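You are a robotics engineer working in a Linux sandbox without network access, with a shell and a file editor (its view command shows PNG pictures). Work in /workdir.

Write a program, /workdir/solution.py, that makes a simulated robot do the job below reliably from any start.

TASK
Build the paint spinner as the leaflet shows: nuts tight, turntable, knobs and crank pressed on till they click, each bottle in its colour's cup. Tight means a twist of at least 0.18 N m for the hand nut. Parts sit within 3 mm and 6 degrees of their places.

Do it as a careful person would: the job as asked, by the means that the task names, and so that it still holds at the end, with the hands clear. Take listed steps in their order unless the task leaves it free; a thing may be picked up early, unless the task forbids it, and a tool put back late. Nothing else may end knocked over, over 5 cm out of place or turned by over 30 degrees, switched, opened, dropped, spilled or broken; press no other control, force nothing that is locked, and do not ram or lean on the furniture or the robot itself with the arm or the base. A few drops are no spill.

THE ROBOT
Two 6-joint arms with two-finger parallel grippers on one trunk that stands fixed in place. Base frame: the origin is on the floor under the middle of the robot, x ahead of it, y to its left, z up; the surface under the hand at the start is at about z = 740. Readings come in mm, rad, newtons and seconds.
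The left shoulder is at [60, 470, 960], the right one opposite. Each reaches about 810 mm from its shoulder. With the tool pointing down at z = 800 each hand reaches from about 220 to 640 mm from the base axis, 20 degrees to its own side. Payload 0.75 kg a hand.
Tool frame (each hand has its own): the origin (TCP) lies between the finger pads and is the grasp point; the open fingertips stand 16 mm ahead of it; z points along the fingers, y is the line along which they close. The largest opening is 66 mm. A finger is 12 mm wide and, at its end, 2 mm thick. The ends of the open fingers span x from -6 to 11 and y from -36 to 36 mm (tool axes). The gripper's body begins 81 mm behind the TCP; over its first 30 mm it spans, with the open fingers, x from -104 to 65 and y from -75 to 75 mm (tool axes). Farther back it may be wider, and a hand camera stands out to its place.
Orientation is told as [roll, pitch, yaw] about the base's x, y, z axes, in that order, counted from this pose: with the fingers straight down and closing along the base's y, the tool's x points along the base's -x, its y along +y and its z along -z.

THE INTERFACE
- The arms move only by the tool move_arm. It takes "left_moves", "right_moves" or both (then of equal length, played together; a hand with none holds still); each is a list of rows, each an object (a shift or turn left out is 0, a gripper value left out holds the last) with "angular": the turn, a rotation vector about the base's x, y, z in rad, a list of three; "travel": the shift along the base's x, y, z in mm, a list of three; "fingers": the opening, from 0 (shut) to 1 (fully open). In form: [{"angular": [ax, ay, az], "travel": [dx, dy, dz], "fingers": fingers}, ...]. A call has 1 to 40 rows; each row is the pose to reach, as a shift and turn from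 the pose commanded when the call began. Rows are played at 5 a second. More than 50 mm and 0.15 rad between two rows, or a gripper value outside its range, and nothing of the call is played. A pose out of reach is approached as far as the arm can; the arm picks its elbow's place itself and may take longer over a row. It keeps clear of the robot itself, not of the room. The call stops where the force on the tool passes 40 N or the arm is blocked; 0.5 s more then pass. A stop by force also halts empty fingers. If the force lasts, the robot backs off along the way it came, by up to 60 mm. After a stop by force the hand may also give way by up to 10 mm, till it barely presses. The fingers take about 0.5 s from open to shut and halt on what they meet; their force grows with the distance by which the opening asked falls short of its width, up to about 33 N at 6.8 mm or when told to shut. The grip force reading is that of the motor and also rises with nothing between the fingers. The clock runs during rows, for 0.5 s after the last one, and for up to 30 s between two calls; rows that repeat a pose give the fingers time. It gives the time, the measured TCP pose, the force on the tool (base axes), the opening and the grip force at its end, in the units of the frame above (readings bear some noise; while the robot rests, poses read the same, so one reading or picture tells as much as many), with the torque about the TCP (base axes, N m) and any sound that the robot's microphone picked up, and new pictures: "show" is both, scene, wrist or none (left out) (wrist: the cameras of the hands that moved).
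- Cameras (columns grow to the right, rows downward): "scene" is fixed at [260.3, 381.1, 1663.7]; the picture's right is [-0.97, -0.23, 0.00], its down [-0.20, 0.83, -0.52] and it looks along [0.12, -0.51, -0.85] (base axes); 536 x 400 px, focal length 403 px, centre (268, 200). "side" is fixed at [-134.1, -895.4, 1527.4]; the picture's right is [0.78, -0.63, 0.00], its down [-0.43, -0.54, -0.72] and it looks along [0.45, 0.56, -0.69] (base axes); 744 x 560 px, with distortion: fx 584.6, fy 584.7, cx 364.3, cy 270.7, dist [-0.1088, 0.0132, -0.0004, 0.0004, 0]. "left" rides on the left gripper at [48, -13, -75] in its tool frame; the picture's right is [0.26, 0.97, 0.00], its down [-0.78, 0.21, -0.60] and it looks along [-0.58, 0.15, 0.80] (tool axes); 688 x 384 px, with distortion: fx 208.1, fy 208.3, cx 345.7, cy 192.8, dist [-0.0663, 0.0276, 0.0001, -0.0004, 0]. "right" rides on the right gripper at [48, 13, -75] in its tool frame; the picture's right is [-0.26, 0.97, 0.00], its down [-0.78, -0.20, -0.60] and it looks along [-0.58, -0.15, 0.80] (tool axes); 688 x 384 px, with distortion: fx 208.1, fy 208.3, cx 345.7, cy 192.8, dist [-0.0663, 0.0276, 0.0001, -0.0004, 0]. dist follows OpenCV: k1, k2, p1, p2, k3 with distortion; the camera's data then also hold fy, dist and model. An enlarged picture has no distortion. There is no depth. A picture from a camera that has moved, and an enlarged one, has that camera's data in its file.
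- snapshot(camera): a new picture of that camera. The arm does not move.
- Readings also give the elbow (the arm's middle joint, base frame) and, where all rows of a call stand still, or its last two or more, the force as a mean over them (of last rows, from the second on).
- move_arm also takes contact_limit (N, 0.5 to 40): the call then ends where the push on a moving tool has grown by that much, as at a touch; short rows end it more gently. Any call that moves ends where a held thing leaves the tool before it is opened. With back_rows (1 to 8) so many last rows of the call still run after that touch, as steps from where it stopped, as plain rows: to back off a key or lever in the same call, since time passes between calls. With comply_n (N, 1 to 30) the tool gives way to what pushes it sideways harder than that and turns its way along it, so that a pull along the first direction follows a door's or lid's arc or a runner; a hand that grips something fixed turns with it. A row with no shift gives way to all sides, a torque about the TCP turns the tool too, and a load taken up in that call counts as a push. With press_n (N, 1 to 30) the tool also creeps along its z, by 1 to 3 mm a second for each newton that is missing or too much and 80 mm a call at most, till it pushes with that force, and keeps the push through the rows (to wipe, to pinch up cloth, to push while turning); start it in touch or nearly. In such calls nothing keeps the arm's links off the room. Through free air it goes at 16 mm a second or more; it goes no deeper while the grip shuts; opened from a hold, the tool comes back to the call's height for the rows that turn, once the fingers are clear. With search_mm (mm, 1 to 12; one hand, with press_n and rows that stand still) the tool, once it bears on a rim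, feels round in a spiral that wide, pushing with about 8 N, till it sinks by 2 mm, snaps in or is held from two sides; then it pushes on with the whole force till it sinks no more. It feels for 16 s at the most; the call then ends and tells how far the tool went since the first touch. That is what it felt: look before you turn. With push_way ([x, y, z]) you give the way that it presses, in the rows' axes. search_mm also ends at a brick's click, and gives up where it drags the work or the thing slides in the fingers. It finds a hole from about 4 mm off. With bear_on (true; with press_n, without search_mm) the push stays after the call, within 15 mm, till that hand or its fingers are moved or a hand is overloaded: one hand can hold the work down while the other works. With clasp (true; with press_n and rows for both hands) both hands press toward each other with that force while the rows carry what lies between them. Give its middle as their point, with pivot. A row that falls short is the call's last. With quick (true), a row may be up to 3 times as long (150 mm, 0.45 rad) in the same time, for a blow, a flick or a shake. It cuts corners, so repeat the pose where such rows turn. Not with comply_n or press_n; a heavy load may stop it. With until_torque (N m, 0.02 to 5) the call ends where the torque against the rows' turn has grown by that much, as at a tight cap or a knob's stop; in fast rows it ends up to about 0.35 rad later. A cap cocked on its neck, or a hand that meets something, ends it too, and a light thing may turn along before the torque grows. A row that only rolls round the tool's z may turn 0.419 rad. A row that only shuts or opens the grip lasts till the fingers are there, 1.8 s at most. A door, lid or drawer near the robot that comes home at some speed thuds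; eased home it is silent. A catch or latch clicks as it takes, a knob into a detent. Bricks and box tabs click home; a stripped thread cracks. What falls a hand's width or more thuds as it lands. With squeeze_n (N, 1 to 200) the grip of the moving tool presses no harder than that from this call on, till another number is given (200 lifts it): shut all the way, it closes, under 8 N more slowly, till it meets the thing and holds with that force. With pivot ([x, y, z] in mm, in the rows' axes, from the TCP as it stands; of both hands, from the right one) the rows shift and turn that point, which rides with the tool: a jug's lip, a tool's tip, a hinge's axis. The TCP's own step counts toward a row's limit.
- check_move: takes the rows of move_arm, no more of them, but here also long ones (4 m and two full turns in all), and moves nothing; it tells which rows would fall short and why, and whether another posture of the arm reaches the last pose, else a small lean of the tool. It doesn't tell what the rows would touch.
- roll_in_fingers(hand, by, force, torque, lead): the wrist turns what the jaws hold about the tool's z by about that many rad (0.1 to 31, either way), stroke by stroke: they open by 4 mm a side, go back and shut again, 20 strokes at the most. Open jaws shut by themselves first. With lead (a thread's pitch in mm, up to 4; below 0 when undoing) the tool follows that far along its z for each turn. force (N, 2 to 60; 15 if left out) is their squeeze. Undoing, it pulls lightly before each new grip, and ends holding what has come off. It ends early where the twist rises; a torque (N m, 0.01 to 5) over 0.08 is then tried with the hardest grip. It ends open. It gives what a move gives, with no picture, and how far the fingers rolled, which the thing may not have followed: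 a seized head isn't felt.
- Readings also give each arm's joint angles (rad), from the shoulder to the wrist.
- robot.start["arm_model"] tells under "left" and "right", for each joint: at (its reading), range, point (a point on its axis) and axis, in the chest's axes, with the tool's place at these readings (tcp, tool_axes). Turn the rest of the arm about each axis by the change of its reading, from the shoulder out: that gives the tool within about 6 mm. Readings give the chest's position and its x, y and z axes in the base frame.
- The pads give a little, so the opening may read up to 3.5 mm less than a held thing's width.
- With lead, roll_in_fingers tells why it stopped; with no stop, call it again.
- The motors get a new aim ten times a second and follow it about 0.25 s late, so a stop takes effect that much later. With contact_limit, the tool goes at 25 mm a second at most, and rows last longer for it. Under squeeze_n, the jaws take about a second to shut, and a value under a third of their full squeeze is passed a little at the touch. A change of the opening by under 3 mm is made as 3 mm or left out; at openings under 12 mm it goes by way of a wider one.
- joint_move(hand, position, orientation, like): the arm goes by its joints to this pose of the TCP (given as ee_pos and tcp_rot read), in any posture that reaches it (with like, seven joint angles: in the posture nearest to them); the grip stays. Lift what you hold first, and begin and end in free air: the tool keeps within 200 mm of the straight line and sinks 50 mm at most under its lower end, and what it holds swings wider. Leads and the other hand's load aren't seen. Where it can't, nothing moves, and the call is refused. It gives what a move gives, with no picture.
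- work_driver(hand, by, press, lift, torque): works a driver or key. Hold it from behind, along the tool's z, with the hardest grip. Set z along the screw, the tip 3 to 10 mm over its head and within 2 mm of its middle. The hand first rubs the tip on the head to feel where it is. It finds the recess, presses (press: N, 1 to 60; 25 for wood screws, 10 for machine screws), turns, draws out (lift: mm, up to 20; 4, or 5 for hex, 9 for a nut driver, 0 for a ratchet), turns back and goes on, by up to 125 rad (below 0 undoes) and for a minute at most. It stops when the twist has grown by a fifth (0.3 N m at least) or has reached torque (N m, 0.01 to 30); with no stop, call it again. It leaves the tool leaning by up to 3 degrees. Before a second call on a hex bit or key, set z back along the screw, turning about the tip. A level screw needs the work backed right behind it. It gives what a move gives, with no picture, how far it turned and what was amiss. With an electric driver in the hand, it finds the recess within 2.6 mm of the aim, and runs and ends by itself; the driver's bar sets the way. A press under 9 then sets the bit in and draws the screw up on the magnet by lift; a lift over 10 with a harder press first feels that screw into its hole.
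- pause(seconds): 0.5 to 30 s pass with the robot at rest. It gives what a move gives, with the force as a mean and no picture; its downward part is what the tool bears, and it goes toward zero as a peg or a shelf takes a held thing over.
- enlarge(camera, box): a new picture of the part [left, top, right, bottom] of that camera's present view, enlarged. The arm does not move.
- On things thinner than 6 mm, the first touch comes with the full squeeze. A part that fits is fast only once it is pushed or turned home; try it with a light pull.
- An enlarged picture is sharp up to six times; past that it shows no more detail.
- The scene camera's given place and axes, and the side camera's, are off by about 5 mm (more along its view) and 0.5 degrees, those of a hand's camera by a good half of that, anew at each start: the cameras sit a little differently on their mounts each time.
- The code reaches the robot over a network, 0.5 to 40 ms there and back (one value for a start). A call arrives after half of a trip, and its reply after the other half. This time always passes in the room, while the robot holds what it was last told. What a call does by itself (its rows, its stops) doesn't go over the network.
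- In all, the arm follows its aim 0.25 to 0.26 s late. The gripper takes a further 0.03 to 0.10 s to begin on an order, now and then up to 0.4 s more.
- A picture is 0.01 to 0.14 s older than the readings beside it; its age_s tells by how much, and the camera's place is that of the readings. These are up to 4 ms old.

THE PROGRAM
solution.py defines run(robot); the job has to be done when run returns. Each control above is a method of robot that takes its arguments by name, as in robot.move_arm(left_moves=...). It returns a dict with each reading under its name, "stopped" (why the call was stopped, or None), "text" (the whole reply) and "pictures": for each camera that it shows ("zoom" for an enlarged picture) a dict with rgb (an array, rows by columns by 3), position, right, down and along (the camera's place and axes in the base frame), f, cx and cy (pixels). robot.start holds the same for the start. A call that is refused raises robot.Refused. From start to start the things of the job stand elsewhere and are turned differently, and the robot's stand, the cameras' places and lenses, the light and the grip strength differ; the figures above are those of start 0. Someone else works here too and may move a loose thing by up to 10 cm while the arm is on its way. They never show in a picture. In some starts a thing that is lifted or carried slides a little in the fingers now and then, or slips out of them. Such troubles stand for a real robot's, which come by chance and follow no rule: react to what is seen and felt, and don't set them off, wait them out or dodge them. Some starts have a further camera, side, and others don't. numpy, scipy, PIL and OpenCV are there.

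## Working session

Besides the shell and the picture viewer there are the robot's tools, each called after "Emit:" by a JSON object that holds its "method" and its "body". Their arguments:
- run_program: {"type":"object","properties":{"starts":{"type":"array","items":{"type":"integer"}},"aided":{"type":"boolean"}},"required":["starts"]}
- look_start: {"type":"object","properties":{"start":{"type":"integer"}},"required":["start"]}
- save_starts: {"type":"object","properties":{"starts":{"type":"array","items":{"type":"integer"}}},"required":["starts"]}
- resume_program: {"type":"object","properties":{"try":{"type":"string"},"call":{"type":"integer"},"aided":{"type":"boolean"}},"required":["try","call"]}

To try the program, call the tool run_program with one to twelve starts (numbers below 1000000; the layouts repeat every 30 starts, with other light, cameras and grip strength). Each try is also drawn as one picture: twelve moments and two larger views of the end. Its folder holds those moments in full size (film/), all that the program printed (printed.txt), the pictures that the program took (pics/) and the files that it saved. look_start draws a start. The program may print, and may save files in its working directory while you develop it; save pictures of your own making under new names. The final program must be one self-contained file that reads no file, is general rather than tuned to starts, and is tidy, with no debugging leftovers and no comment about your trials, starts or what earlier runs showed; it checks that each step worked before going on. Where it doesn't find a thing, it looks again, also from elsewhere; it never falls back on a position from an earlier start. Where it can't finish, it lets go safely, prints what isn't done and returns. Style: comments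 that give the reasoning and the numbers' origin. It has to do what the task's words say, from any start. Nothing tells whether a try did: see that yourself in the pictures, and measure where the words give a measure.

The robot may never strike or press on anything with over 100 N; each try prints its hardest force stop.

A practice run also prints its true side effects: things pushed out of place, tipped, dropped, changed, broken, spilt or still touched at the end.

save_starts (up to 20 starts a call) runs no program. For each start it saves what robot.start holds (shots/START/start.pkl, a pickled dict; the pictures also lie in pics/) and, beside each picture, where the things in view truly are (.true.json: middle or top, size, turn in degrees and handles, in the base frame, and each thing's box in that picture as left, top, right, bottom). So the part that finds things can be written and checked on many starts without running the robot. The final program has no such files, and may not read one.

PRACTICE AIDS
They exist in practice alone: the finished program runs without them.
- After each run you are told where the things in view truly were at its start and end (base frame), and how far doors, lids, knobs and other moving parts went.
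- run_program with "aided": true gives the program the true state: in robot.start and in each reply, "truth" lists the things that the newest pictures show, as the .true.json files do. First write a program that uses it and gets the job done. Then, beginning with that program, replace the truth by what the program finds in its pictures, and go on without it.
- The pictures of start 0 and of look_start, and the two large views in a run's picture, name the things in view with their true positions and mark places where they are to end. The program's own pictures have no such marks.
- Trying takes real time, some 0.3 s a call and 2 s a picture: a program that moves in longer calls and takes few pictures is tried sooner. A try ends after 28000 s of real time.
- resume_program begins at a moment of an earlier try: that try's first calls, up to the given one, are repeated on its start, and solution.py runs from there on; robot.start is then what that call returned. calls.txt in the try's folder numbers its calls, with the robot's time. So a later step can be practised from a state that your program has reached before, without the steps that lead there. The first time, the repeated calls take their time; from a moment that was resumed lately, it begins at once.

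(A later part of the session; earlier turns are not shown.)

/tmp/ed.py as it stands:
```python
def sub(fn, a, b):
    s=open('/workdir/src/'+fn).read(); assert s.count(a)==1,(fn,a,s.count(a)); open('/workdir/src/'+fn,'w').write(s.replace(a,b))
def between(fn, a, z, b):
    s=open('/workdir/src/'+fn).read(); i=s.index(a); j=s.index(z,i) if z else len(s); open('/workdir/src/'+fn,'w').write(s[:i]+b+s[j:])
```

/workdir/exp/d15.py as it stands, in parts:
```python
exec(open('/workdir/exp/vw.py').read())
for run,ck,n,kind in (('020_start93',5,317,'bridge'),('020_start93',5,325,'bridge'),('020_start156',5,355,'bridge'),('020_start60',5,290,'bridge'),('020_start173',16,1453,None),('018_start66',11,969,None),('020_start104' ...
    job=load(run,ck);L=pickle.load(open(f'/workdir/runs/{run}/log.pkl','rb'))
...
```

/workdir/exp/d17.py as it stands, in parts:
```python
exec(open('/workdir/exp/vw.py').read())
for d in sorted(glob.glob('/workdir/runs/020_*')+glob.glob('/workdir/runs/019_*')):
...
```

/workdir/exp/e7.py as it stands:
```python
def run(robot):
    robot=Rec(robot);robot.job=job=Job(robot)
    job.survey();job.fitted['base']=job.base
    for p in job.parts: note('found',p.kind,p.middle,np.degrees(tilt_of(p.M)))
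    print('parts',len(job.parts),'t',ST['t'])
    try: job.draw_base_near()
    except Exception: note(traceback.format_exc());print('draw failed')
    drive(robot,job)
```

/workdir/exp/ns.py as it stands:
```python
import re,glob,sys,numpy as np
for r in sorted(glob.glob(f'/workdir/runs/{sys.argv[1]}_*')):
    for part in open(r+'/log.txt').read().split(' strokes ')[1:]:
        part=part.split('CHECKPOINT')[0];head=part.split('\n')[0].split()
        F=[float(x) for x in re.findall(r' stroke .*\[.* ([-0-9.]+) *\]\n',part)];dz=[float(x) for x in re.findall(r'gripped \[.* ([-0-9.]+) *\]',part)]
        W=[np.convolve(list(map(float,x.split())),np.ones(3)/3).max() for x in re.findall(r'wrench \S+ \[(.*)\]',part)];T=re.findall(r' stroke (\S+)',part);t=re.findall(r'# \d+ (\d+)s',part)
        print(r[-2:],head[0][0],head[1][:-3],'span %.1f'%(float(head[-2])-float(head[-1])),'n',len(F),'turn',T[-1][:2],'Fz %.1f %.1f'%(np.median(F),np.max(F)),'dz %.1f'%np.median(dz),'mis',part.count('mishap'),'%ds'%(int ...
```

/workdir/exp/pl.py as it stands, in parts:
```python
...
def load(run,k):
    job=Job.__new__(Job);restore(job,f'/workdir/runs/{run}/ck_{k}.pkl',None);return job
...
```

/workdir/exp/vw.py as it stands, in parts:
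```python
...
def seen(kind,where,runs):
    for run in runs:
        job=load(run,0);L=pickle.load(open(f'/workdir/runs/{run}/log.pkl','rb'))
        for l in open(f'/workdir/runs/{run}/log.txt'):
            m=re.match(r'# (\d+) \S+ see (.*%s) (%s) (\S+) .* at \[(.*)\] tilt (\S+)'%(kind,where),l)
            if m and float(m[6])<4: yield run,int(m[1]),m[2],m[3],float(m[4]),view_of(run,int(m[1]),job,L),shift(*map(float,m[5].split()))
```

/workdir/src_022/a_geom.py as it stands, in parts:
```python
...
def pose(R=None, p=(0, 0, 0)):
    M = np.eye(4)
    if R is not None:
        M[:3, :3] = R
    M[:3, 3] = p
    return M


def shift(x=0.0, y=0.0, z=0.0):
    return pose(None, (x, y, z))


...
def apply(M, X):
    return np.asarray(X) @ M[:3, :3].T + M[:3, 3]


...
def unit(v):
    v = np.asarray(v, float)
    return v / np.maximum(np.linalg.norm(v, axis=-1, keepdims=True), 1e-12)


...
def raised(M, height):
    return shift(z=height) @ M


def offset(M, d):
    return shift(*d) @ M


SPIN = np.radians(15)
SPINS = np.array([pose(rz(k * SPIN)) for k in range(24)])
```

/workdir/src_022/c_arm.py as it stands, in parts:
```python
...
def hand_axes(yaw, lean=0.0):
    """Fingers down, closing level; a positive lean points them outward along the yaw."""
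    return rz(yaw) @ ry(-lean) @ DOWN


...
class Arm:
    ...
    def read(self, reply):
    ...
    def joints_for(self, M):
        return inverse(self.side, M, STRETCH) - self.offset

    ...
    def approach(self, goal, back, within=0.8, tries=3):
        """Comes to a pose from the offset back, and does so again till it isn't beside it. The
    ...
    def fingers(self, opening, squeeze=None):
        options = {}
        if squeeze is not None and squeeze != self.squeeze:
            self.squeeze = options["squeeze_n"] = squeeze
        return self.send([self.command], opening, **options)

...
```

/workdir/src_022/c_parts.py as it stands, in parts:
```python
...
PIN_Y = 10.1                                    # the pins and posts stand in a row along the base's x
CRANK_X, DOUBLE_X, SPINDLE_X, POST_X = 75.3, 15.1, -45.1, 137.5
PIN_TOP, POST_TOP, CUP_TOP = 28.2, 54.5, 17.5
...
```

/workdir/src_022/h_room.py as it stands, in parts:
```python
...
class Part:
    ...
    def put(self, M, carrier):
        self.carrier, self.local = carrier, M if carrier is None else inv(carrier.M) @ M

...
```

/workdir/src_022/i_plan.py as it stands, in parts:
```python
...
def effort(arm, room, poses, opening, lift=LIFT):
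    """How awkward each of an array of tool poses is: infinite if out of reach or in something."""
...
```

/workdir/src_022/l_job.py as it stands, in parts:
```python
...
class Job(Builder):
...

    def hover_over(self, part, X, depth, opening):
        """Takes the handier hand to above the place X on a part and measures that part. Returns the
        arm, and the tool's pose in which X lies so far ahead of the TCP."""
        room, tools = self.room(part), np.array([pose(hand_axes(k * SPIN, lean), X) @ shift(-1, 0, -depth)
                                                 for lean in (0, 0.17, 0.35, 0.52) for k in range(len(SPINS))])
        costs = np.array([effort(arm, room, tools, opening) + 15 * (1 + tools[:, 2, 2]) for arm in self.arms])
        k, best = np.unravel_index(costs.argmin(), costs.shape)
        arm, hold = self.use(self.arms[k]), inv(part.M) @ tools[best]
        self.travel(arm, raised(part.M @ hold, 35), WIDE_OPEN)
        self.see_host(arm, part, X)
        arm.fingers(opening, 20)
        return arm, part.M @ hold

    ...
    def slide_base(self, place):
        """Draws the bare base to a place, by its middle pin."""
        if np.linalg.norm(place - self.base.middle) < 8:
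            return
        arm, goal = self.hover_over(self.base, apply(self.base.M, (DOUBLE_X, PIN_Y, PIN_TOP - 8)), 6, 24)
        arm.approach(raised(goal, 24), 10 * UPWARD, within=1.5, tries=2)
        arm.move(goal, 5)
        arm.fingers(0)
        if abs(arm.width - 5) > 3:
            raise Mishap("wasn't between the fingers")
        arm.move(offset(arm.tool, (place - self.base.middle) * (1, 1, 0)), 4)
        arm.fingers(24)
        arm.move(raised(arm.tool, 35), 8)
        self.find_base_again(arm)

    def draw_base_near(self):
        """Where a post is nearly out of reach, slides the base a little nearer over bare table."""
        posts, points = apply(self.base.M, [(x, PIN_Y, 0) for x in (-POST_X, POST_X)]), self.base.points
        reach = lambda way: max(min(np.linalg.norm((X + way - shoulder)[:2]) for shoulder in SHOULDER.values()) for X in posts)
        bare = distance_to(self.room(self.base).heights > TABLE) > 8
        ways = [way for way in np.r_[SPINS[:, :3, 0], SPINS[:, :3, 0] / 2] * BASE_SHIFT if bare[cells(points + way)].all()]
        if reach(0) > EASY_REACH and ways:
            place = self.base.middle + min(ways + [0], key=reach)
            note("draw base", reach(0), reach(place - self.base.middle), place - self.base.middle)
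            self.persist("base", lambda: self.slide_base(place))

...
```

```bash
cd /workdir && cat > /tmp/e.py <<'E'
exec(open('/workdir/exp/ed.py').read())
sub('l_job.py','''    def hover_over(self, part, X, depth, opening):
        """Takes the handier hand to above the place X on a part and measures that part. Returns the
        arm, and the tool's pose in which X lies so far ahead of the TCP."""''','''    def hover_over(self, part, X, depth, opening, closing=(0, 0, 0)):
        """Takes the handier hand to above the place X on a part, if it can with its fingers closing along this
        line, and measures that part. Returns the arm, and the tool's pose in which X lies so far ahead of the TCP."""''')
sub('l_job.py','''        costs = np.array([effort(arm, room, tools, opening) + 15 * (1 + tools[:, 2, 2]) for arm in self.arms])
''','''        costs = np.array([effort(arm, room, tools, opening) for arm in self.arms])
        costs += 15 * (1 + tools[:, 2, 2]) - 6 * abs(tools[:, :3, 1] @ closing)
''')
sub('l_job.py','arm.fingers(opening, 20)\n        return arm','arm.fingers(opening, 33)\n        return arm')
between('l_job.py','''        """Draws the bare base to a place, by its middle pin."""''','''        arm.approach(raised(goal, 24)''','''        """Draws the bare base to a place. Its middle pin is slippery, so one finger has to be behind it."""
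        if np.linalg.norm(way := place - self.base.middle) < 8:
            return
        arm, goal = self.hover_over(self.base, apply(self.base.M, (DOUBLE_X, PIN_Y, PIN_TOP - 8)), 6, 24, unit(way))
''')
E
python3 /tmp/e.py; ./build.sh exp/dbg.py exp/e7.py; grep -n "def slide_base" -A16 src/l_job.py
cat > exp/d19.py <<'E'
exec(open('/workdir/exp/vw.py').read())
for run in ('020_start93','020_start156','020_start108','020_start173'):
    job=load(run,0);l=[l for l in open(f'/workdir/runs/{run}/log.txt') if 'draw base' in l][0];way=np.array(re.search(r'\[(.*)\]',l)[1].split(),float)
    job.base.put(offset(job.base.M,-0.85*way),None);X=apply(job.base.M,(DOUBLE_X,PIN_Y,PIN_TOP-8))
    room, tools = job.room(job.base), np.array([pose(hand_axes(k * SPIN, lean), X) @ shift(-1, 0, -6) for lean in (0, 0.17, 0.35, 0.52) for k in range(len(SPINS))])
    e=np.array([effort(arm, room, tools, 24) for arm in job.arms]);c=e+15 * (1 + tools[:, 2, 2]) - 6 * abs(tools[:, :3, 1] @ unit(way))
    k,b=np.unravel_index(c.argmin(),c.shape);print(run,way,k,e[k,b],np.degrees(np.arccos(-tools[b,2,2])),np.degrees(np.arccos(abs(tools[b,:3,1]@unit(way)))),job.arms[k].joints_for(tools[b]))
E
python3 exp/d19.py
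```

```text
2613 solution.py
139:    def slide_base(self, place):
140-        """Draws the bare base to a place. Its middle pin is slippery, so one finger has to be behind it."""
141-        if np.linalg.norm(way := place - self.base.middle) < 8:
142-            return
143-        arm, goal = self.hover_over(self.base, apply(self.base.M, (DOUBLE_X, PIN_Y, PIN_TOP - 8)), 6, 24, unit(way))
144-        arm.approach(raised(goal, 24), 10 * UPWARD, within=1.5, tries=2)
145-        arm.move(goal, 5)
146-        arm.fingers(0)
147-        if abs(arm.width - 5) > 3:
148-            raise Mishap("wasn't between the fingers")
149-        arm.move(offset(arm.tool, (place - self.base.middle) * (1, 1, 0)), 4)
150-        arm.fingers(24)
151-        arm.move(raised(arm.tool, 35), 8)
152-        self.find_base_again(arm)
153-
154-    def draw_base_near(self):
155-        """Where a post is nearly out of reach, slides the base a little nearer over bare table."""
020_start93 [-27.71 -16.     0.  ] 0 0.3282013108322489 0.0 0.0025184497740057686 [ 0.5   1.09  0.72 -0.01  1.32 -1.6 ]
020_start156 [-27.71 -16.     0.  ] 0 0.4543539999019131 9.740282517223976 15.002518449645963 [ 0.55  1.11  0.71  0.12  1.25 -1.35]
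020_start108 [-27.71 -16.     0.  ] 0 0.20066436400083065 0.0 0.002518449629287881 [0.61 1.08 0.74 0.04 1.27 1.57]
020_start173 [-27.71 -16.     0.  ] 0 0.10923151906719797 29.79380534680281 45.00251844964596 [ 0.49  1.08  0.84  0.53  0.88 -1.06]
```

Emit:
{"method": "run_program", "body": {"starts": [263,216,164,153,91,94,95,98,130,102,103,105]}}

```text
start 263: the program ran to its end; ended at 2802 s after 1745 calls; force stops 0; side effects: none; picture: runs/024_start263/film.png
truly, at the start (base frame, mm): spinner base middle [567.0, -95.0, 771.0], turned -20.0 degrees; crank gear middle [710.0, -351.0, 776.0], turned -173.0 degrees; double gear middle [541.0, -342.0, 762.0], turned -86.0 degrees; spindle gear middle [466.0, 109.0, 778.0], turned 158.0 degrees; spacer middle [406.0, 98.0, 763.0], turned 97.0 degrees; spacer middle [455.0, -286.0, 763.0], turned -88.0 degrees; gear bridge middle [605.0, -506.0, 762.0], turned -3.0 degrees; splash guard middle [636.0, 298.0, 768.0], turned 175.0 degrees; paper dish middle [484.0, 337.0, 753.0], turned 2.0 degrees; squeeze bottle middle [801.0, -378.0, 778.0], turned -177.0 degrees; squeeze bottle middle [637.0, -432.0, 783.0], turned -86.0 degrees; squeeze bottle middle [588.0, -435.0, 783.0], turned -36.0 degrees; hand nut middle [340.0, 202.0, 747.0], turned -14.0 degrees; hand nut middle [432.0, -360.0, 753.0], turned 94.0 degrees; crank middle [440.0, -409.0, 756.0], turned -157.0 degrees; crank grip middle [411.0, -489.0, 754.0], turned -84.0 degrees
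truly, at the end (base frame, mm): spinner base middle [546.0, -112.0, 771.0], turned -20.0 degrees; crank gear middle [619.0, -129.0, 779.0], turned -153.0 degrees; double gear middle [563.0, -108.0, 765.0], turned -18.0 degrees; spindle gear middle [507.0, -87.0, 781.0], turned -172.0 degrees; spacer middle [421.0, -55.0, 766.0], turned 72.0 degrees; spacer middle [678.0, -150.0, 766.0], turned 82.0 degrees; gear bridge middle [549.0, -102.0, 789.0], turned -21.0 degrees; splash guard middle [507.0, -87.0, 811.0], turned 80.0 degrees; paper dish middle [507.0, -87.0, 814.0], turned -123.0 degrees; squeeze bottle middle [570.0, -187.0, 787.0], turned -108.0 degrees; squeeze bottle middle [609.0, -202.0, 787.0], turned -86.0 degrees; squeeze bottle middle [647.0, -217.0, 787.0], turned 17.0 degrees; hand nut middle [678.0, -150.0, 796.0], turned 172.0 degrees; hand nut middle [421.0, -55.0, 796.0], turned 87.0 degrees; crank middle [627.0, -118.0, 810.0], turned 54.0 degrees; crank grip middle [636.0, -106.0, 822.0], turned -111.0 degrees
parts 17 t 151.6

start 216: the program ran to its end; ended at 2382 s after 1505 calls; force stops 0; side effects: none; picture: runs/024_start216/film.png
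truly, at the start (base frame, mm): spinner base middle [545.0, -150.0, 771.0], turned 0.0 degrees; crank gear middle [676.0, -322.0, 776.0], turned -100.0 degrees; double gear middle [553.0, -400.0, 762.0], turned -78.0 degrees; spindle gear middle [352.0, 24.0, 778.0], turned -68.0 degrees; spacer middle [462.0, -8.0, 749.0], turned 12.0 degrees; spacer middle [568.0, -298.0, 757.0], turned 55.0 degrees; gear bridge middle [608.0, -560.0, 762.0], turned 12.0 degrees; splash guard middle [616.0, 223.0, 767.0], turned -155.0 degrees; paper dish middle [359.0, 198.0, 753.0], turned -78.0 degrees; squeeze bottle middle [813.0, -479.0, 778.0], turned 83.0 degrees; squeeze bottle middle [698.0, -488.0, 783.0], turned 41.0 degrees; squeeze bottle middle [460.0, -512.0, 783.0], turned -88.0 degrees; hand nut middle [270.0, 170.0, 748.0], turned 77.0 degrees; hand nut middle [448.0, -433.0, 753.0], turned 102.0 degrees; crank middle [503.0, -507.0, 756.0], turned 92.0 degrees; crank grip middle [710.0, -595.0, 748.0], turned 72.0 degrees
truly, at the end (base frame, mm): spinner base middle [523.0, -165.0, 771.0], turned 0.0 degrees; crank gear middle [597.0, -155.0, 779.0], turned -56.0 degrees; double gear middle [537.0, -155.0, 765.0], turned -82.0 degrees; spindle gear middle [477.0, -155.0, 781.0], turned -81.0 degrees; spacer middle [386.0, -156.0, 766.0], turned 48.0 degrees; spacer middle [660.0, -154.0, 766.0], turned -70.0 degrees; gear bridge middle [522.0, -155.0, 789.0], turned 0.0 degrees; splash guard middle [477.0, -155.0, 811.0], turned 118.0 degrees; paper dish middle [477.0, -155.0, 814.0], turned 78.0 degrees; squeeze bottle middle [572.0, -228.0, 787.0], turned 145.0 degrees; squeeze bottle middle [613.0, -227.0, 787.0], turned 73.0 degrees; squeeze bottle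 middle [655.0, -227.0, 787.0], turned -131.0 degrees; hand nut middle [660.0, -154.0, 796.0], turned 78.0 degrees; hand nut middle [386.0, -156.0, 796.0], turned 124.0 degrees; crank middle [610.0, -154.0, 810.0], turned 4.0 degrees; crank grip middle [625.0, -153.0, 822.0], turned -62.0 degrees
parts 17 t 153.2

start 164: the program ran to its end; ended at 2394 s after 1479 calls; force stops 0; side effects: none; picture: runs/024_start164/film.png
truly, at the start (base frame, mm): spinner base middle [506.0, -175.0, 771.0], turned -99.0 degrees; crank gear middle [533.0, -422.0, 776.0], turned -95.0 degrees; double gear middle [413.0, -411.0, 762.0], turned -95.0 degrees; spindle gear middle [456.0, 52.0, 778.0], turned -95.0 degrees; spacer middle [287.0, 41.0, 749.0], turned 84.0 degrees; spacer middle [343.0, -350.0, 763.0], turned -40.0 degrees; gear bridge middle [418.0, -580.0, 762.0], turned -5.0 degrees; splash guard middle [578.0, 204.0, 768.0], turned -147.0 degrees; paper dish middle [354.0, 252.0, 753.0], turned -147.0 degrees; squeeze bottle middle [637.0, -380.0, 778.0], turned -141.0 degrees; squeeze bottle middle [727.0, -549.0, 778.0], turned 142.0 degrees; squeeze bottle middle [434.0, -510.0, 783.0], turned -95.0 degrees; hand nut middle [337.0, 136.0, 753.0], turned -77.0 degrees; hand nut middle [303.0, -411.0, 753.0], turned 85.0 degrees; crank middle [298.0, -503.0, 756.0], turned -27.0 degrees; crank grip middle [357.0, -628.0, 748.0], turned 113.0 degrees
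truly, at the end (base frame, mm): spinner base middle [504.0, -174.0, 771.0], turned -97.0 degrees; crank gear middle [504.0, -250.0, 779.0], turned -73.0 degrees; double gear middle [511.0, -190.0, 765.0], turned -63.0 degrees; spindle gear middle [520.0, -131.0, 781.0], turned -98.0 degrees; spacer middle [531.0, -39.0, 766.0], turned -33.0 degrees; spacer middle [496.0, -311.0, 766.0], turned -2.0 degrees; gear bridge middle [514.0, -175.0, 789.0], turned -98.0 degrees; splash guard middle [520.0, -131.0, 811.0], turned -151.0 degrees; paper dish middle [520.0, -131.0, 814.0], turned 128.0 degrees; squeeze bottle middle [435.0, -213.0, 787.0], turned 1.0 degrees; squeeze bottle middle [429.0, -255.0, 787.0], turned -120.0 degrees; squeeze bottle middle [425.0, -297.0, 787.0], turned -32.0 degrees; hand nut middle [531.0, -40.0, 796.0], turned -133.0 degrees; hand nut middle [496.0, -312.0, 796.0], turned 83.0 degrees; crank middle [503.0, -262.0, 810.0], turned -95.0 degrees; crank grip middle [501.0, -278.0, 822.0], turned -69.0 degrees
parts 17 t 153.7

start 153: the program ran to its end; ended at 2447 s after 1514 calls; force stops 1, the hardest at 42 N; side effects: none; picture: runs/024_start153/film.png
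truly, at the start (base frame, mm): spinner base middle [557.0, -210.0, 771.0], turned 6.0 degrees; crank gear middle [664.0, -399.0, 776.0], turned -84.0 degrees; double gear middle [545.0, -411.0, 762.0], turned -84.0 degrees; spindle gear middle [554.0, 21.0, 778.0], turned -175.0 degrees; spacer middle [342.0, 2.0, 757.0], turned 10.0 degrees; spacer middle [469.0, -397.0, 763.0], turned 22.0 degrees; gear bridge middle [583.0, -576.0, 762.0], turned 6.0 degrees; splash guard middle [663.0, 215.0, 768.0], turned 102.0 degrees; paper dish middle [396.0, 249.0, 753.0], turned 81.0 degrees; squeeze bottle middle [758.0, -368.0, 778.0], turned 113.0 degrees; squeeze bottle middle [648.0, -514.0, 783.0], turned 146.0 degrees; squeeze bottle middle [562.0, -498.0, 783.0], turned 62.0 degrees; hand nut middle [558.0, 146.0, 753.0], turned -2.0 degrees; hand nut middle [494.0, -535.0, 753.0], turned 105.0 degrees; crank middle [409.0, -508.0, 756.0], turned -169.0 degrees; crank grip middle [466.0, -496.0, 754.0], turned 114.0 degrees
truly, at the end (base frame, mm): spinner base middle [534.0, -226.0, 771.0], turned 5.0 degrees; crank gear middle [607.0, -209.0, 779.0], turned -65.0 degrees; double gear middle [547.0, -215.0, 765.0], turned -107.0 degrees; spindle gear middle [488.0, -220.0, 781.0], turned -128.0 degrees; spacer middle [669.0, -203.0, 766.0], turned 11.0 degrees; spacer middle [396.0, -228.0, 766.0], turned 8.0 degrees; gear bridge middle [533.0, -216.0, 789.0], turned 5.0 degrees; splash guard middle [489.0, -221.0, 811.0], turned 115.0 degrees; paper dish middle [488.0, -220.0, 814.0], turned -52.0 degrees; squeeze bottle middle [588.0, -284.0, 787.0], turned 164.0 degrees; squeeze bottle middle [630.0, -280.0, 787.0], turned -166.0 degrees; squeeze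 bottle middle [671.0, -276.0, 787.0], turned 153.0 degrees; hand nut middle [669.0, -203.0, 796.0], turned -140.0 degrees; hand nut middle [396.0, -228.0, 796.0], turned -138.0 degrees; crank middle [620.0, -211.0, 810.0], turned -7.0 degrees; crank grip middle [635.0, -212.0, 822.0], turned -116.0 degrees
parts 17 t 154.9

start 91: the program ran to its end; ended at 2051 s after 1270 calls; force stops 0; side effects: none; picture: runs/024_start91/film.png
truly, at the start (base frame, mm): spinner base middle [432.0, -273.0, 771.0], turned 161.0 degrees; crank gear middle [497.0, -532.0, 776.0], turned -100.0 degrees; double gear middle [379.0, -512.0, 762.0], turned -100.0 degrees; spindle gear middle [481.0, -78.0, 778.0], turned -92.0 degrees; spacer middle [394.0, -43.0, 763.0], turned -95.0 degrees; spacer middle [312.0, -406.0, 757.0], turned 7.0 degrees; gear bridge middle [370.0, -681.0, 762.0], turned -10.0 degrees; splash guard middle [564.0, 96.0, 768.0], turned -95.0 degrees; paper dish middle [344.0, 114.0, 753.0], turned 0.0 degrees; squeeze bottle middle [513.0, -613.0, 783.0], turned -54.0 degrees; squeeze bottle middle [622.0, -580.0, 778.0], turned -118.0 degrees; squeeze bottle middle [345.0, -582.0, 783.0], turned 85.0 degrees; hand nut middle [357.0, -16.0, 753.0], turned -9.0 degrees; hand nut middle [283.0, -509.0, 753.0], turned 98.0 degrees; crank middle [270.0, -570.0, 756.0], turned -10.0 degrees; crank grip middle [253.0, -613.0, 754.0], turned -136.0 degrees
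truly, at the end (base frame, mm): spinner base middle [431.0, -274.0, 771.0], turned 160.0 degrees; crank gear middle [358.0, -258.0, 779.0], turned -49.0 degrees; double gear middle [414.0, -278.0, 765.0], turned -38.0 degrees; spindle gear middle [470.0, -299.0, 781.0], turned -114.0 degrees; spacer middle [299.0, -237.0, 766.0], turned -172.0 degrees; spacer middle [557.0, -330.0, 766.0], turned 122.0 degrees; gear bridge middle [428.0, -283.0, 789.0], turned 160.0 degrees; splash guard middle [471.0, -298.0, 811.0], turned -127.0 degrees; paper dish middle [470.0, -299.0, 814.0], turned 3.0 degrees; squeeze bottle middle [407.0, -199.0, 787.0], turned -93.0 degrees; squeeze bottle middle [368.0, -184.0, 787.0], turned -109.0 degrees; squeeze bottle middle [329.0, -169.0, 787.0], turned 92.0 degrees; hand nut middle [299.0, -237.0, 796.0], turned -40.0 degrees; hand nut middle [557.0, -330.0, 796.0], turned -69.0 degrees; crank middle [346.0, -254.0, 810.0], turned 162.0 degrees; crank grip middle [331.0, -249.0, 822.0], turned 70.0 degrees
parts 17 t 154.9

start 94: the program ran to its end; ended at 1902 s after 1165 calls; force stops 0; side effects: none; picture: runs/024_start94/film.png
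truly, at the start (base frame, mm): spinner base middle [467.0, -191.0, 771.0], turned -91.0 degrees; crank gear middle [543.0, -437.0, 776.0], turned -91.0 degrees; double gear middle [423.0, -436.0, 762.0], turned -91.0 degrees; spindle gear middle [430.0, 29.0, 778.0], turned -91.0 degrees; spacer middle [292.0, 26.0, 763.0], turned 41.0 degrees; spacer middle [341.0, -317.0, 757.0], turned -174.0 degrees; gear bridge middle [441.0, -604.0, 762.0], turned -1.0 degrees; splash guard middle [546.0, 205.0, 768.0], turned 173.0 degrees; paper dish middle [367.0, 190.0, 753.0], turned -91.0 degrees; squeeze bottle middle [751.0, -515.0, 778.0], turned 87.0 degrees; squeeze bottle middle [629.0, -459.0, 778.0], turned -160.0 degrees; squeeze bottle middle [400.0, -531.0, 783.0], turned 21.0 degrees; hand nut middle [480.0, 41.0, 753.0], turned -131.0 degrees; hand nut middle [284.0, -437.0, 753.0], turned 75.0 degrees; crank middle [323.0, -549.0, 756.0], turned 163.0 degrees; crank grip middle [322.0, -655.0, 748.0], turned 26.0 degrees
truly, at the end (base frame, mm): spinner base middle [466.0, -192.0, 771.0], turned -91.0 degrees; crank gear middle [475.0, -267.0, 779.0], turned -67.0 degrees; double gear middle [476.0, -207.0, 765.0], turned -91.0 degrees; spindle gear middle [477.0, -148.0, 781.0], turned -123.0 degrees; spacer middle [479.0, -55.0, 766.0], turned 67.0 degrees; spacer middle [475.0, -329.0, 766.0], turned 157.0 degrees; gear bridge middle [476.0, -193.0, 789.0], turned -91.0 degrees; splash guard middle [477.0, -148.0, 811.0], turned 74.0 degrees; paper dish middle [477.0, -148.0, 814.0], turned 160.0 degrees; squeeze bottle middle [403.0, -239.0, 787.0], turned 69.0 degrees; squeeze bottle middle [403.0, -281.0, 787.0], turned -85.0 degrees; squeeze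 bottle middle [402.0, -323.0, 787.0], turned 111.0 degrees; hand nut middle [478.0, -55.0, 796.0], turned -136.0 degrees; hand nut middle [475.0, -329.0, 796.0], turned 71.0 degrees; crank middle [475.0, -280.0, 810.0], turned -92.0 degrees; crank grip middle [475.0, -295.0, 822.0], turned -40.0 degrees
parts 17 t 150.3

start 95: the program ran to its end; ended at 1958 s after 1229 calls; force stops 0; side effects: none; picture: runs/024_start95/film.png
truly, at the start (base frame, mm): spinner base middle [466.0, -285.0, 771.0], turned -94.0 degrees; crank gear middle [545.0, -546.0, 776.0], turned -95.0 degrees; double gear middle [425.0, -536.0, 762.0], turned -95.0 degrees; spindle gear middle [426.0, -92.0, 778.0], turned -3.0 degrees; spacer middle [490.0, -78.0, 763.0], turned 45.0 degrees; spacer middle [352.0, -494.0, 763.0], turned 159.0 degrees; gear bridge middle [432.0, -705.0, 762.0], turned -5.0 degrees; splash guard middle [593.0, 74.0, 768.0], turned -67.0 degrees; paper dish middle [412.0, 156.0, 753.0], turned -101.0 degrees; squeeze bottle middle [653.0, -636.0, 778.0], turned -53.0 degrees; squeeze bottle middle [579.0, -657.0, 783.0], turned 153.0 degrees; squeeze bottle middle [421.0, -648.0, 783.0], turned -76.0 degrees; hand nut middle [305.0, -37.0, 753.0], turned 60.0 degrees; hand nut middle [282.0, -514.0, 753.0], turned -104.0 degrees; crank middle [295.0, -627.0, 756.0], turned -173.0 degrees; crank grip middle [406.0, -607.0, 754.0], turned -8.0 degrees
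truly, at the end (base frame, mm): spinner base middle [465.0, -286.0, 771.0], turned -94.0 degrees; crank gear middle [470.0, -361.0, 779.0], turned -104.0 degrees; double gear middle [475.0, -301.0, 765.0], turned -69.0 degrees; spindle gear middle [479.0, -242.0, 781.0], turned -22.0 degrees; spacer middle [486.0, -150.0, 766.0], turned 10.0 degrees; spacer middle [465.0, -423.0, 766.0], turned -61.0 degrees; gear bridge middle [475.0, -287.0, 789.0], turned -94.0 degrees; splash guard middle [479.0, -241.0, 811.0], turned -69.0 degrees; paper dish middle [479.0, -241.0, 814.0], turned -37.0 degrees; squeeze bottle middle [399.0, -328.0, 787.0], turned 61.0 degrees; squeeze bottle middle [396.0, -370.0, 787.0], turned -137.0 degrees; squeeze bottle middle [394.0, -412.0, 787.0], turned 40.0 degrees; hand nut middle [485.0, -150.0, 796.0], turned -23.0 degrees; hand nut middle [465.0, -423.0, 796.0], turned -95.0 degrees; crank middle [468.0, -374.0, 810.0], turned -97.0 degrees; crank grip middle [466.0, -389.0, 822.0], turned 7.0 degrees
parts 17 t 155.0

start 98: the program ran to its end; ended at 2111 s after 1263 calls; force stops 0; side effects: none; picture: runs/024_start98/film.png
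truly, at the start (base frame, mm): spinner base middle [485.0, -322.0, 771.0], turned -4.0 degrees; crank gear middle [550.0, -511.0, 770.0], turned 174.0 degrees; double gear middle [412.0, -611.0, 762.0], turned -100.0 degrees; spindle gear middle [487.0, -151.0, 779.0], turned 134.0 degrees; spacer middle [414.0, -174.0, 763.0], turned 82.0 degrees; spacer middle [495.0, -581.0, 763.0], turned 42.0 degrees; gear bridge middle [403.0, -780.0, 762.0], turned -10.0 degrees; splash guard middle [627.0, -31.0, 768.0], turned -101.0 degrees; paper dish middle [486.0, 89.0, 752.0], turned 45.0 degrees; squeeze bottle middle [626.0, -557.0, 778.0], turned -110.0 degrees; squeeze bottle middle [687.0, -774.0, 778.0], turned -169.0 degrees; squeeze bottle middle [399.0, -835.0, 778.0], turned -88.0 degrees; hand nut middle [428.0, -107.0, 753.0], turned -10.0 degrees; hand nut middle [292.0, -691.0, 753.0], turned -121.0 degrees; crank middle [268.0, -586.0, 756.0], turned 79.0 degrees; crank grip middle [321.0, -649.0, 754.0], turned 167.0 degrees
truly, at the end (base frame, mm): spinner base middle [483.0, -324.0, 771.0], turned -4.0 degrees; crank gear middle [558.0, -320.0, 779.0], turned -166.0 degrees; double gear middle [499.0, -315.0, 765.0], turned -97.0 degrees; spindle gear middle [439.0, -311.0, 781.0], turned 93.0 degrees; spacer middle [348.0, -304.0, 766.0], turned 47.0 degrees; spacer middle [620.0, -325.0, 766.0], turned 175.0 degrees; gear bridge middle [484.0, -314.0, 789.0], turned -5.0 degrees; splash guard middle [440.0, -311.0, 811.0], turned 110.0 degrees; paper dish middle [439.0, -311.0, 814.0], turned 112.0 degrees; squeeze bottle middle [527.0, -390.0, 787.0], turned 8.0 degrees; squeeze bottle middle [569.0, -394.0, 787.0], turned -97.0 degrees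; squeeze bottle middle [609.0, -397.0, 787.0], turned 101.0 degrees; hand nut middle [347.0, -304.0, 796.0], turned -95.0 degrees; hand nut middle [620.0, -325.0, 796.0], turned 51.0 degrees; crank middle [571.0, -321.0, 810.0], turned -4.0 degrees; crank grip middle [586.0, -322.0, 822.0], turned 83.0 degrees
parts 17 t 155.3

start 130: the program ran to its end; ended at 2180 s after 1334 calls; force stops 0; side effects: none; picture: runs/024_start130/film.png
truly, at the start (base frame, mm): spinner base middle [499.0, -170.0, 771.0], turned 162.0 degrees; crank gear middle [584.0, -399.0, 776.0], turned -89.0 degrees; double gear middle [464.0, -400.0, 762.0], turned -89.0 degrees; spindle gear middle [354.0, 35.0, 778.0], turned -11.0 degrees; spacer middle [459.0, 23.0, 763.0], turned -159.0 degrees; spacer middle [382.0, -433.0, 763.0], turned 164.0 degrees; gear bridge middle [517.0, -570.0, 762.0], turned 1.0 degrees; splash guard middle [622.0, 222.0, 768.0], turned -69.0 degrees; paper dish middle [333.0, 267.0, 753.0], turned 53.0 degrees; squeeze bottle middle [706.0, -437.0, 778.0], turned -85.0 degrees; squeeze bottle middle [795.0, -436.0, 778.0], turned -7.0 degrees; squeeze bottle middle [516.0, -500.0, 783.0], turned 77.0 degrees; hand nut middle [479.0, 225.0, 753.0], turned -118.0 degrees; hand nut middle [333.0, -381.0, 753.0], turned 178.0 degrees; crank middle [367.0, -477.0, 756.0], turned 1.0 degrees; crank grip middle [325.0, -557.0, 754.0], turned 180.0 degrees
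truly, at the end (base frame, mm): spinner base middle [499.0, -169.0, 771.0], turned 161.0 degrees; crank gear middle [425.0, -154.0, 779.0], turned -54.0 degrees; double gear middle [482.0, -173.0, 765.0], turned -92.0 degrees; spindle gear middle [539.0, -193.0, 781.0], turned -21.0 degrees; spacer middle [626.0, -223.0, 766.0], turned 180.0 degrees; spacer middle [367.0, -134.0, 766.0], turned 162.0 degrees; gear bridge middle [496.0, -178.0, 789.0], turned 161.0 degrees; splash guard middle [539.0, -192.0, 811.0], turned -92.0 degrees; paper dish middle [539.0, -194.0, 814.0], turned -17.0 degrees; squeeze bottle middle [474.0, -94.0, 787.0], turned -119.0 degrees; squeeze bottle middle [434.0, -80.0, 787.0], turned -54.0 degrees; squeeze bottle middle [395.0, -66.0, 787.0], turned 73.0 degrees; hand nut middle [366.0, -134.0, 796.0], turned 114.0 degrees; hand nut middle [625.0, -223.0, 796.0], turned 70.0 degrees; crank middle [413.0, -151.0, 810.0], turned 166.0 degrees; crank grip middle [398.0, -148.0, 822.0], turned 143.0 degrees
parts 17 t 152.2

start 102: the program ran to its end; ended at 1662 s after 1077 calls; force stops 0; side effects: none; picture: runs/024_start102/film.png
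truly, at the start (base frame, mm): spinner base middle [462.0, -276.0, 771.0], turned -99.0 degrees; crank gear middle [507.0, -538.0, 776.0], turned -97.0 degrees; double gear middle [387.0, -523.0, 762.0], turned -97.0 degrees; spindle gear middle [474.0, -51.0, 779.0], turned -8.0 degrees; spacer middle [354.0, -47.0, 763.0], turned 96.0 degrees; spacer middle [339.0, -351.0, 757.0], turned 150.0 degrees; gear bridge middle [387.0, -692.0, 762.0], turned -7.0 degrees; splash guard middle [574.0, 78.0, 768.0], turned -99.0 degrees; paper dish middle [389.0, 202.0, 752.0], turned -177.0 degrees; squeeze bottle middle [503.0, -630.0, 783.0], turned -30.0 degrees; squeeze bottle middle [607.0, -565.0, 778.0], turned 1.0 degrees; squeeze bottle middle [405.0, -623.0, 783.0], turned -97.0 degrees; hand nut middle [402.0, 0.0, 753.0], turned -166.0 degrees; hand nut middle [277.0, -520.0, 753.0], turned 83.0 degrees; crank middle [299.0, -603.0, 756.0], turned -154.0 degrees; crank grip middle [369.0, -616.0, 754.0], turned 88.0 degrees
truly, at the end (base frame, mm): spinner base middle [462.0, -277.0, 771.0], turned -99.0 degrees; crank gear middle [461.0, -352.0, 779.0], turned -69.0 degrees; double gear middle [470.0, -293.0, 765.0], turned -77.0 degrees; spindle gear middle [480.0, -234.0, 781.0], turned 12.0 degrees; spacer middle [493.0, -143.0, 766.0], turned 41.0 degrees; spacer middle [451.0, -414.0, 766.0], turned 130.0 degrees; gear bridge middle [472.0, -278.0, 789.0], turned -99.0 degrees; splash guard middle [479.0, -234.0, 811.0], turned -111.0 degrees; paper dish middle [480.0, -234.0, 814.0], turned -109.0 degrees; squeeze bottle middle [392.0, -315.0, 787.0], turned 36.0 degrees; squeeze bottle middle [387.0, -356.0, 787.0], turned 98.0 degrees; squeeze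 bottle middle [381.0, -398.0, 787.0], turned -2.0 degrees; hand nut middle [493.0, -143.0, 796.0], turned 157.0 degrees; hand nut middle [451.0, -414.0, 796.0], turned 82.0 degrees; crank middle [460.0, -365.0, 810.0], turned -96.0 degrees; crank grip middle [458.0, -380.0, 822.0], turned 104.0 degrees
parts 17 t 152.6

start 103: the program ran to its end; ended at 2179 s after 1295 calls; force stops 0; side effects: none; picture: runs/024_start103/film.png
truly, at the start (base frame, mm): spinner base middle [486.0, -79.0, 771.0], turned -78.0 degrees; crank gear middle [613.0, -307.0, 776.0], turned -81.0 degrees; double gear middle [494.0, -326.0, 762.0], turned -81.0 degrees; spindle gear middle [446.0, 121.0, 778.0], turned -7.0 degrees; spacer middle [303.0, 79.0, 763.0], turned 13.0 degrees; spacer middle [424.0, -346.0, 763.0], turned 79.0 degrees; gear bridge middle [541.0, -489.0, 762.0], turned 9.0 degrees; splash guard middle [559.0, 317.0, 768.0], turned 43.0 degrees; paper dish middle [280.0, 336.0, 753.0], turned 58.0 degrees; squeeze bottle middle [724.0, -374.0, 752.0], turned -80.0 degrees; squeeze bottle middle [770.0, -439.0, 778.0], turned -145.0 degrees; squeeze bottle middle [539.0, -417.0, 783.0], turned -81.0 degrees; hand nut middle [413.0, 354.0, 753.0], turned -76.0 degrees; hand nut middle [379.0, -368.0, 753.0], turned 2.0 degrees; crank middle [381.0, -414.0, 756.0], turned 21.0 degrees; crank grip middle [476.0, -439.0, 754.0], turned 167.0 degrees
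truly, at the end (base frame, mm): spinner base middle [486.0, -79.0, 771.0], turned -78.0 degrees; crank gear middle [512.0, -150.0, 779.0], turned 32.0 degrees; double gear middle [498.0, -92.0, 765.0], turned -80.0 degrees; spindle gear middle [486.0, -33.0, 781.0], turned 37.0 degrees; spacer middle [466.0, 57.0, 766.0], turned 17.0 degrees; spacer middle [525.0, -210.0, 766.0], turned 60.0 degrees; gear bridge middle [495.0, -76.0, 789.0], turned -78.0 degrees; splash guard middle [486.0, -33.0, 811.0], turned 86.0 degrees; paper dish middle [485.0, -32.0, 814.0], turned 153.0 degrees; squeeze bottle middle [435.0, -139.0, 787.0], turned 12.0 degrees; squeeze bottle middle [444.0, -180.0, 787.0], turned -10.0 degrees; squeeze bottle middle [453.0, -221.0, 787.0], turned 5.0 degrees; hand nut middle [466.0, 57.0, 796.0], turned 22.0 degrees; hand nut middle [525.0, -211.0, 796.0], turned -57.0 degrees; crank middle [515.0, -162.0, 810.0], turned -76.0 degrees; crank grip middle [519.0, -177.0, 822.0], turned -66.0 degrees
parts 17 t 154.3

start 105: the program ran to its end; ended at 1770 s after 1084 calls; force stops 0; side effects: none; picture: runs/024_start105/film.png
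truly, at the start (base frame, mm): spinner base middle [458.0, -334.0, 771.0], turned -173.0 degrees; crank gear middle [529.0, -610.0, 776.0], turned -93.0 degrees; double gear middle [410.0, -603.0, 762.0], turned -93.0 degrees; spindle gear middle [468.0, -143.0, 778.0], turned -112.0 degrees; spacer middle [302.0, -139.0, 763.0], turned -109.0 degrees; spacer middle [388.0, -477.0, 757.0], turned 161.0 degrees; gear bridge middle [420.0, -772.0, 762.0], turned -3.0 degrees; splash guard middle [543.0, 2.0, 768.0], turned -93.0 degrees; paper dish middle [371.0, 108.0, 752.0], turned -97.0 degrees; squeeze bottle middle [629.0, -687.0, 778.0], turned -56.0 degrees; squeeze bottle middle [491.0, -688.0, 783.0], turned -88.0 degrees; squeeze bottle middle [435.0, -718.0, 783.0], turned 121.0 degrees; hand nut middle [307.0, 1.0, 753.0], turned 78.0 degrees; hand nut middle [277.0, -605.0, 753.0], turned -145.0 degrees; crank middle [281.0, -665.0, 756.0], turned -2.0 degrees; crank grip middle [374.0, -696.0, 760.0], turned 87.0 degrees
truly, at the end (base frame, mm): spinner base middle [458.0, -334.0, 771.0], turned -173.0 degrees; crank gear middle [385.0, -353.0, 779.0], turned -73.0 degrees; double gear middle [444.0, -346.0, 765.0], turned -42.0 degrees; spindle gear middle [504.0, -339.0, 781.0], turned -103.0 degrees; spacer middle [323.0, -360.0, 766.0], turned -146.0 degrees; spacer middle [595.0, -328.0, 766.0], turned -107.0 degrees; gear bridge middle [460.0, -344.0, 789.0], turned -173.0 degrees; splash guard middle [504.0, -338.0, 811.0], turned -78.0 degrees; paper dish middle [503.0, -339.0, 814.0], turned -87.0 degrees; squeeze bottle middle [403.0, -277.0, 787.0], turned -66.0 degrees; squeeze bottle middle [362.0, -282.0, 787.0], turned -56.0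 degrees; squeeze bottle middle [319.0, -287.0, 787.0], turned 169.0 degrees; hand nut middle [323.0, -360.0, 796.0], turned 21.0 degrees; hand nut middle [595.0, -328.0, 796.0], turned 6.0 degrees; crank middle [372.0, -354.0, 810.0], turned -173.0 degrees; crank grip middle [357.0, -356.0, 822.0], turned 139.0 degrees
parts 17 t 152.4
```

```bash
cd /workdir; rm -rf src_024; cp -r src src_024; for d in runs/024_*; do echo "== $d $(grep -c snap $d/log.txt)"; awk '/CHECKPOINT/{c=$NF} /^# .*(mishap|insert:)/{print c": "substr($0,3,90)}' $d/log.txt; done; python3 exp/ns.py 024 | cut -c1-170
```

```text
== runs/024_start102 4
13: 914 1441s mishap sits badly in the hand
== runs/024_start103 4
6: 359 590s insert: has tipped in the fingers
6: 360 592s mishap has tipped in the fingers
7: 581 987s insert: has tipped in the fingers
7: 582 989s mishap has tipped in the fingers
7: 605 1031s insert: has tipped in the fingers
7: 606 1033s mishap has tipped in the fingers
7: 631 1093s mishap isn't where it was
14: 1163 1957s mishap wasn't between the fingers
14: 1178 1991s mishap wasn't between the fingers
== runs/024_start105 4
6: 384 613s mishap wasn't between the fingers
== runs/024_start130 4
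== runs/024_start153 4
4: 262 426s mishap isn't where it was
7: 864 1511s mishap stopped in row 1 (right hand): the force on the tool passed its limit at 
== runs/024_start164 4
8: 1003 1663s insert: won't go on
8: 1004 1665s mishap won't go on
10: 1118 1842s mishap sits badly in the hand
10: 1145 1888s mishap sits badly in the hand
12: 1248 2053s mishap isn't where it was
== runs/024_start216 4
== runs/024_start263 4
6: 385 622s insert: has tipped in the fingers
6: 386 625s mishap has tipped in the fingers
7: 589 980s mishap is out of reach
7: 595 1001s mishap is out of reach
7: 601 1023s mishap is out of reach
7: 607 1043s mishap is out of reach
7: 613 1062s mishap is out of reach
7: 619 1082s mishap is out of reach
7: 625 1100s mishap is out of reach
7: 819 1395s insert: won't go on
7: 820 1397s mishap won't go on
11: 1504 2461s mishap wasn't between the fingers
== runs/024_start91 4
6: 303 484s mishap isn't where it was
== runs/024_start94 4
== runs/024_start95 4
4: 263 382s mishap sits badly in the hand
6: 406 624s insert: has tipped in the fingers
6: 407 626s mishap has tipped in the fingers
== runs/024_start98 4
11: 987 1696s mishap stopped in row 1 (right hand): the held thing left the tool; the commande
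02 r 0 span 4.6 n 9 turn 38 Fz 2.7 5.8 dz -0.9 mis 0 278s 30 32
02 r 0 span 4.6 n 9 turn 38 Fz 1.7 3.3 dz -0.4 mis 0 299s 32 31
03 l 0 span 4.6 n 9 turn 38 Fz 0.5 6.0 dz 0.4 mis 0 301s 32 34
03 r 0 span 4.6 n 9 turn 38 Fz 1.4 6.2 dz 0.0 mis 0 312s 33 31
05 r 20 span 3.3 n 15 turn 46 Fz 0.1 1.4 dz 0.2 mis 1 438s 27 32
05 r 0 span 4.6 n 9 turn 38 Fz 1.1 4.3 dz -0.2 mis 0 298s 28 30
30 r 20 span 2.2 n 20 turn 41 Fz 0.5 2.2 dz 0.3 mis 0 457s 31 34
30 r 0 span 4.6 n 9 turn 37 Fz 0.4 3.8 dz -0.1 mis 0 315s 31 31
53 r 0 span 4.6 n 9 turn 38 Fz 1.5 7.5 dz 0.1 mis 0 300s 32 32
53 r 30 span 1.4 n 34 turn 46 Fz 0.3 2.2 dz 0.7 mis 1 759s 24 27 30 31
64 r 30 span 2.0 n 20 turn 39 Fz 0.2 2.7 dz -1.3 mis 0 534s 30 27 27
64 r 0 span 4.6 n 9 turn 38 Fz 1.8 5.4 dz 0.4 mis 0 306s 28 32
16 r 0 span 4.6 n 9 turn 38 Fz 1.8 7.1 dz -0.2 mis 0 298s 32 31
16 r 30 span 1.2 n 37 turn 44 Fz 0.0 2.2 dz 0.2 mis 0 737s 25 33
63 r 0 span 4.6 n 9 turn 38 Fz 1.7 5.4 dz -0.6 mis 0 311s 31 31
63 r 40 span 1.1 n 38 turn 42 Fz 0.6 1.7 dz -0.5 mis 0 729s 30 35
91 r 20 span 1.5 n 26 turn 38 Fz 0.6 6.2 dz -0.4 mis 0 530s 32 30 33
91 r 0 span 4.6 n 9 turn 38 Fz 1.3 5.5 dz -0.4 mis 0 313s 28 31
94 r 10 span 2.8 n 15 turn 39 Fz -0.1 3.0 dz -0.1 mis 0 365s 25 32
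94 r 0 span 4.6 n 9 turn 38 Fz 0.7 4.7 dz -0.2 mis 0 295s 32 32
95 r 0 span 4.6 n 10 turn 38 Fz 3.1 6.5 dz 0.1 mis 0 348s 6 30 33
95 r 0 span 4.6 n 9 turn 38 Fz 0.5 4.4 dz 0.8 mis 0 302s 31 32
98 r 0 span 4.6 n 9 turn 38 Fz 3.1 7.0 dz -0.3 mis 0 292s 32 31
98 r 30 span 2.4 n 25 turn 59 Fz 0.1 1.2 dz -0.1 mis 0 600s 27 32 34
```

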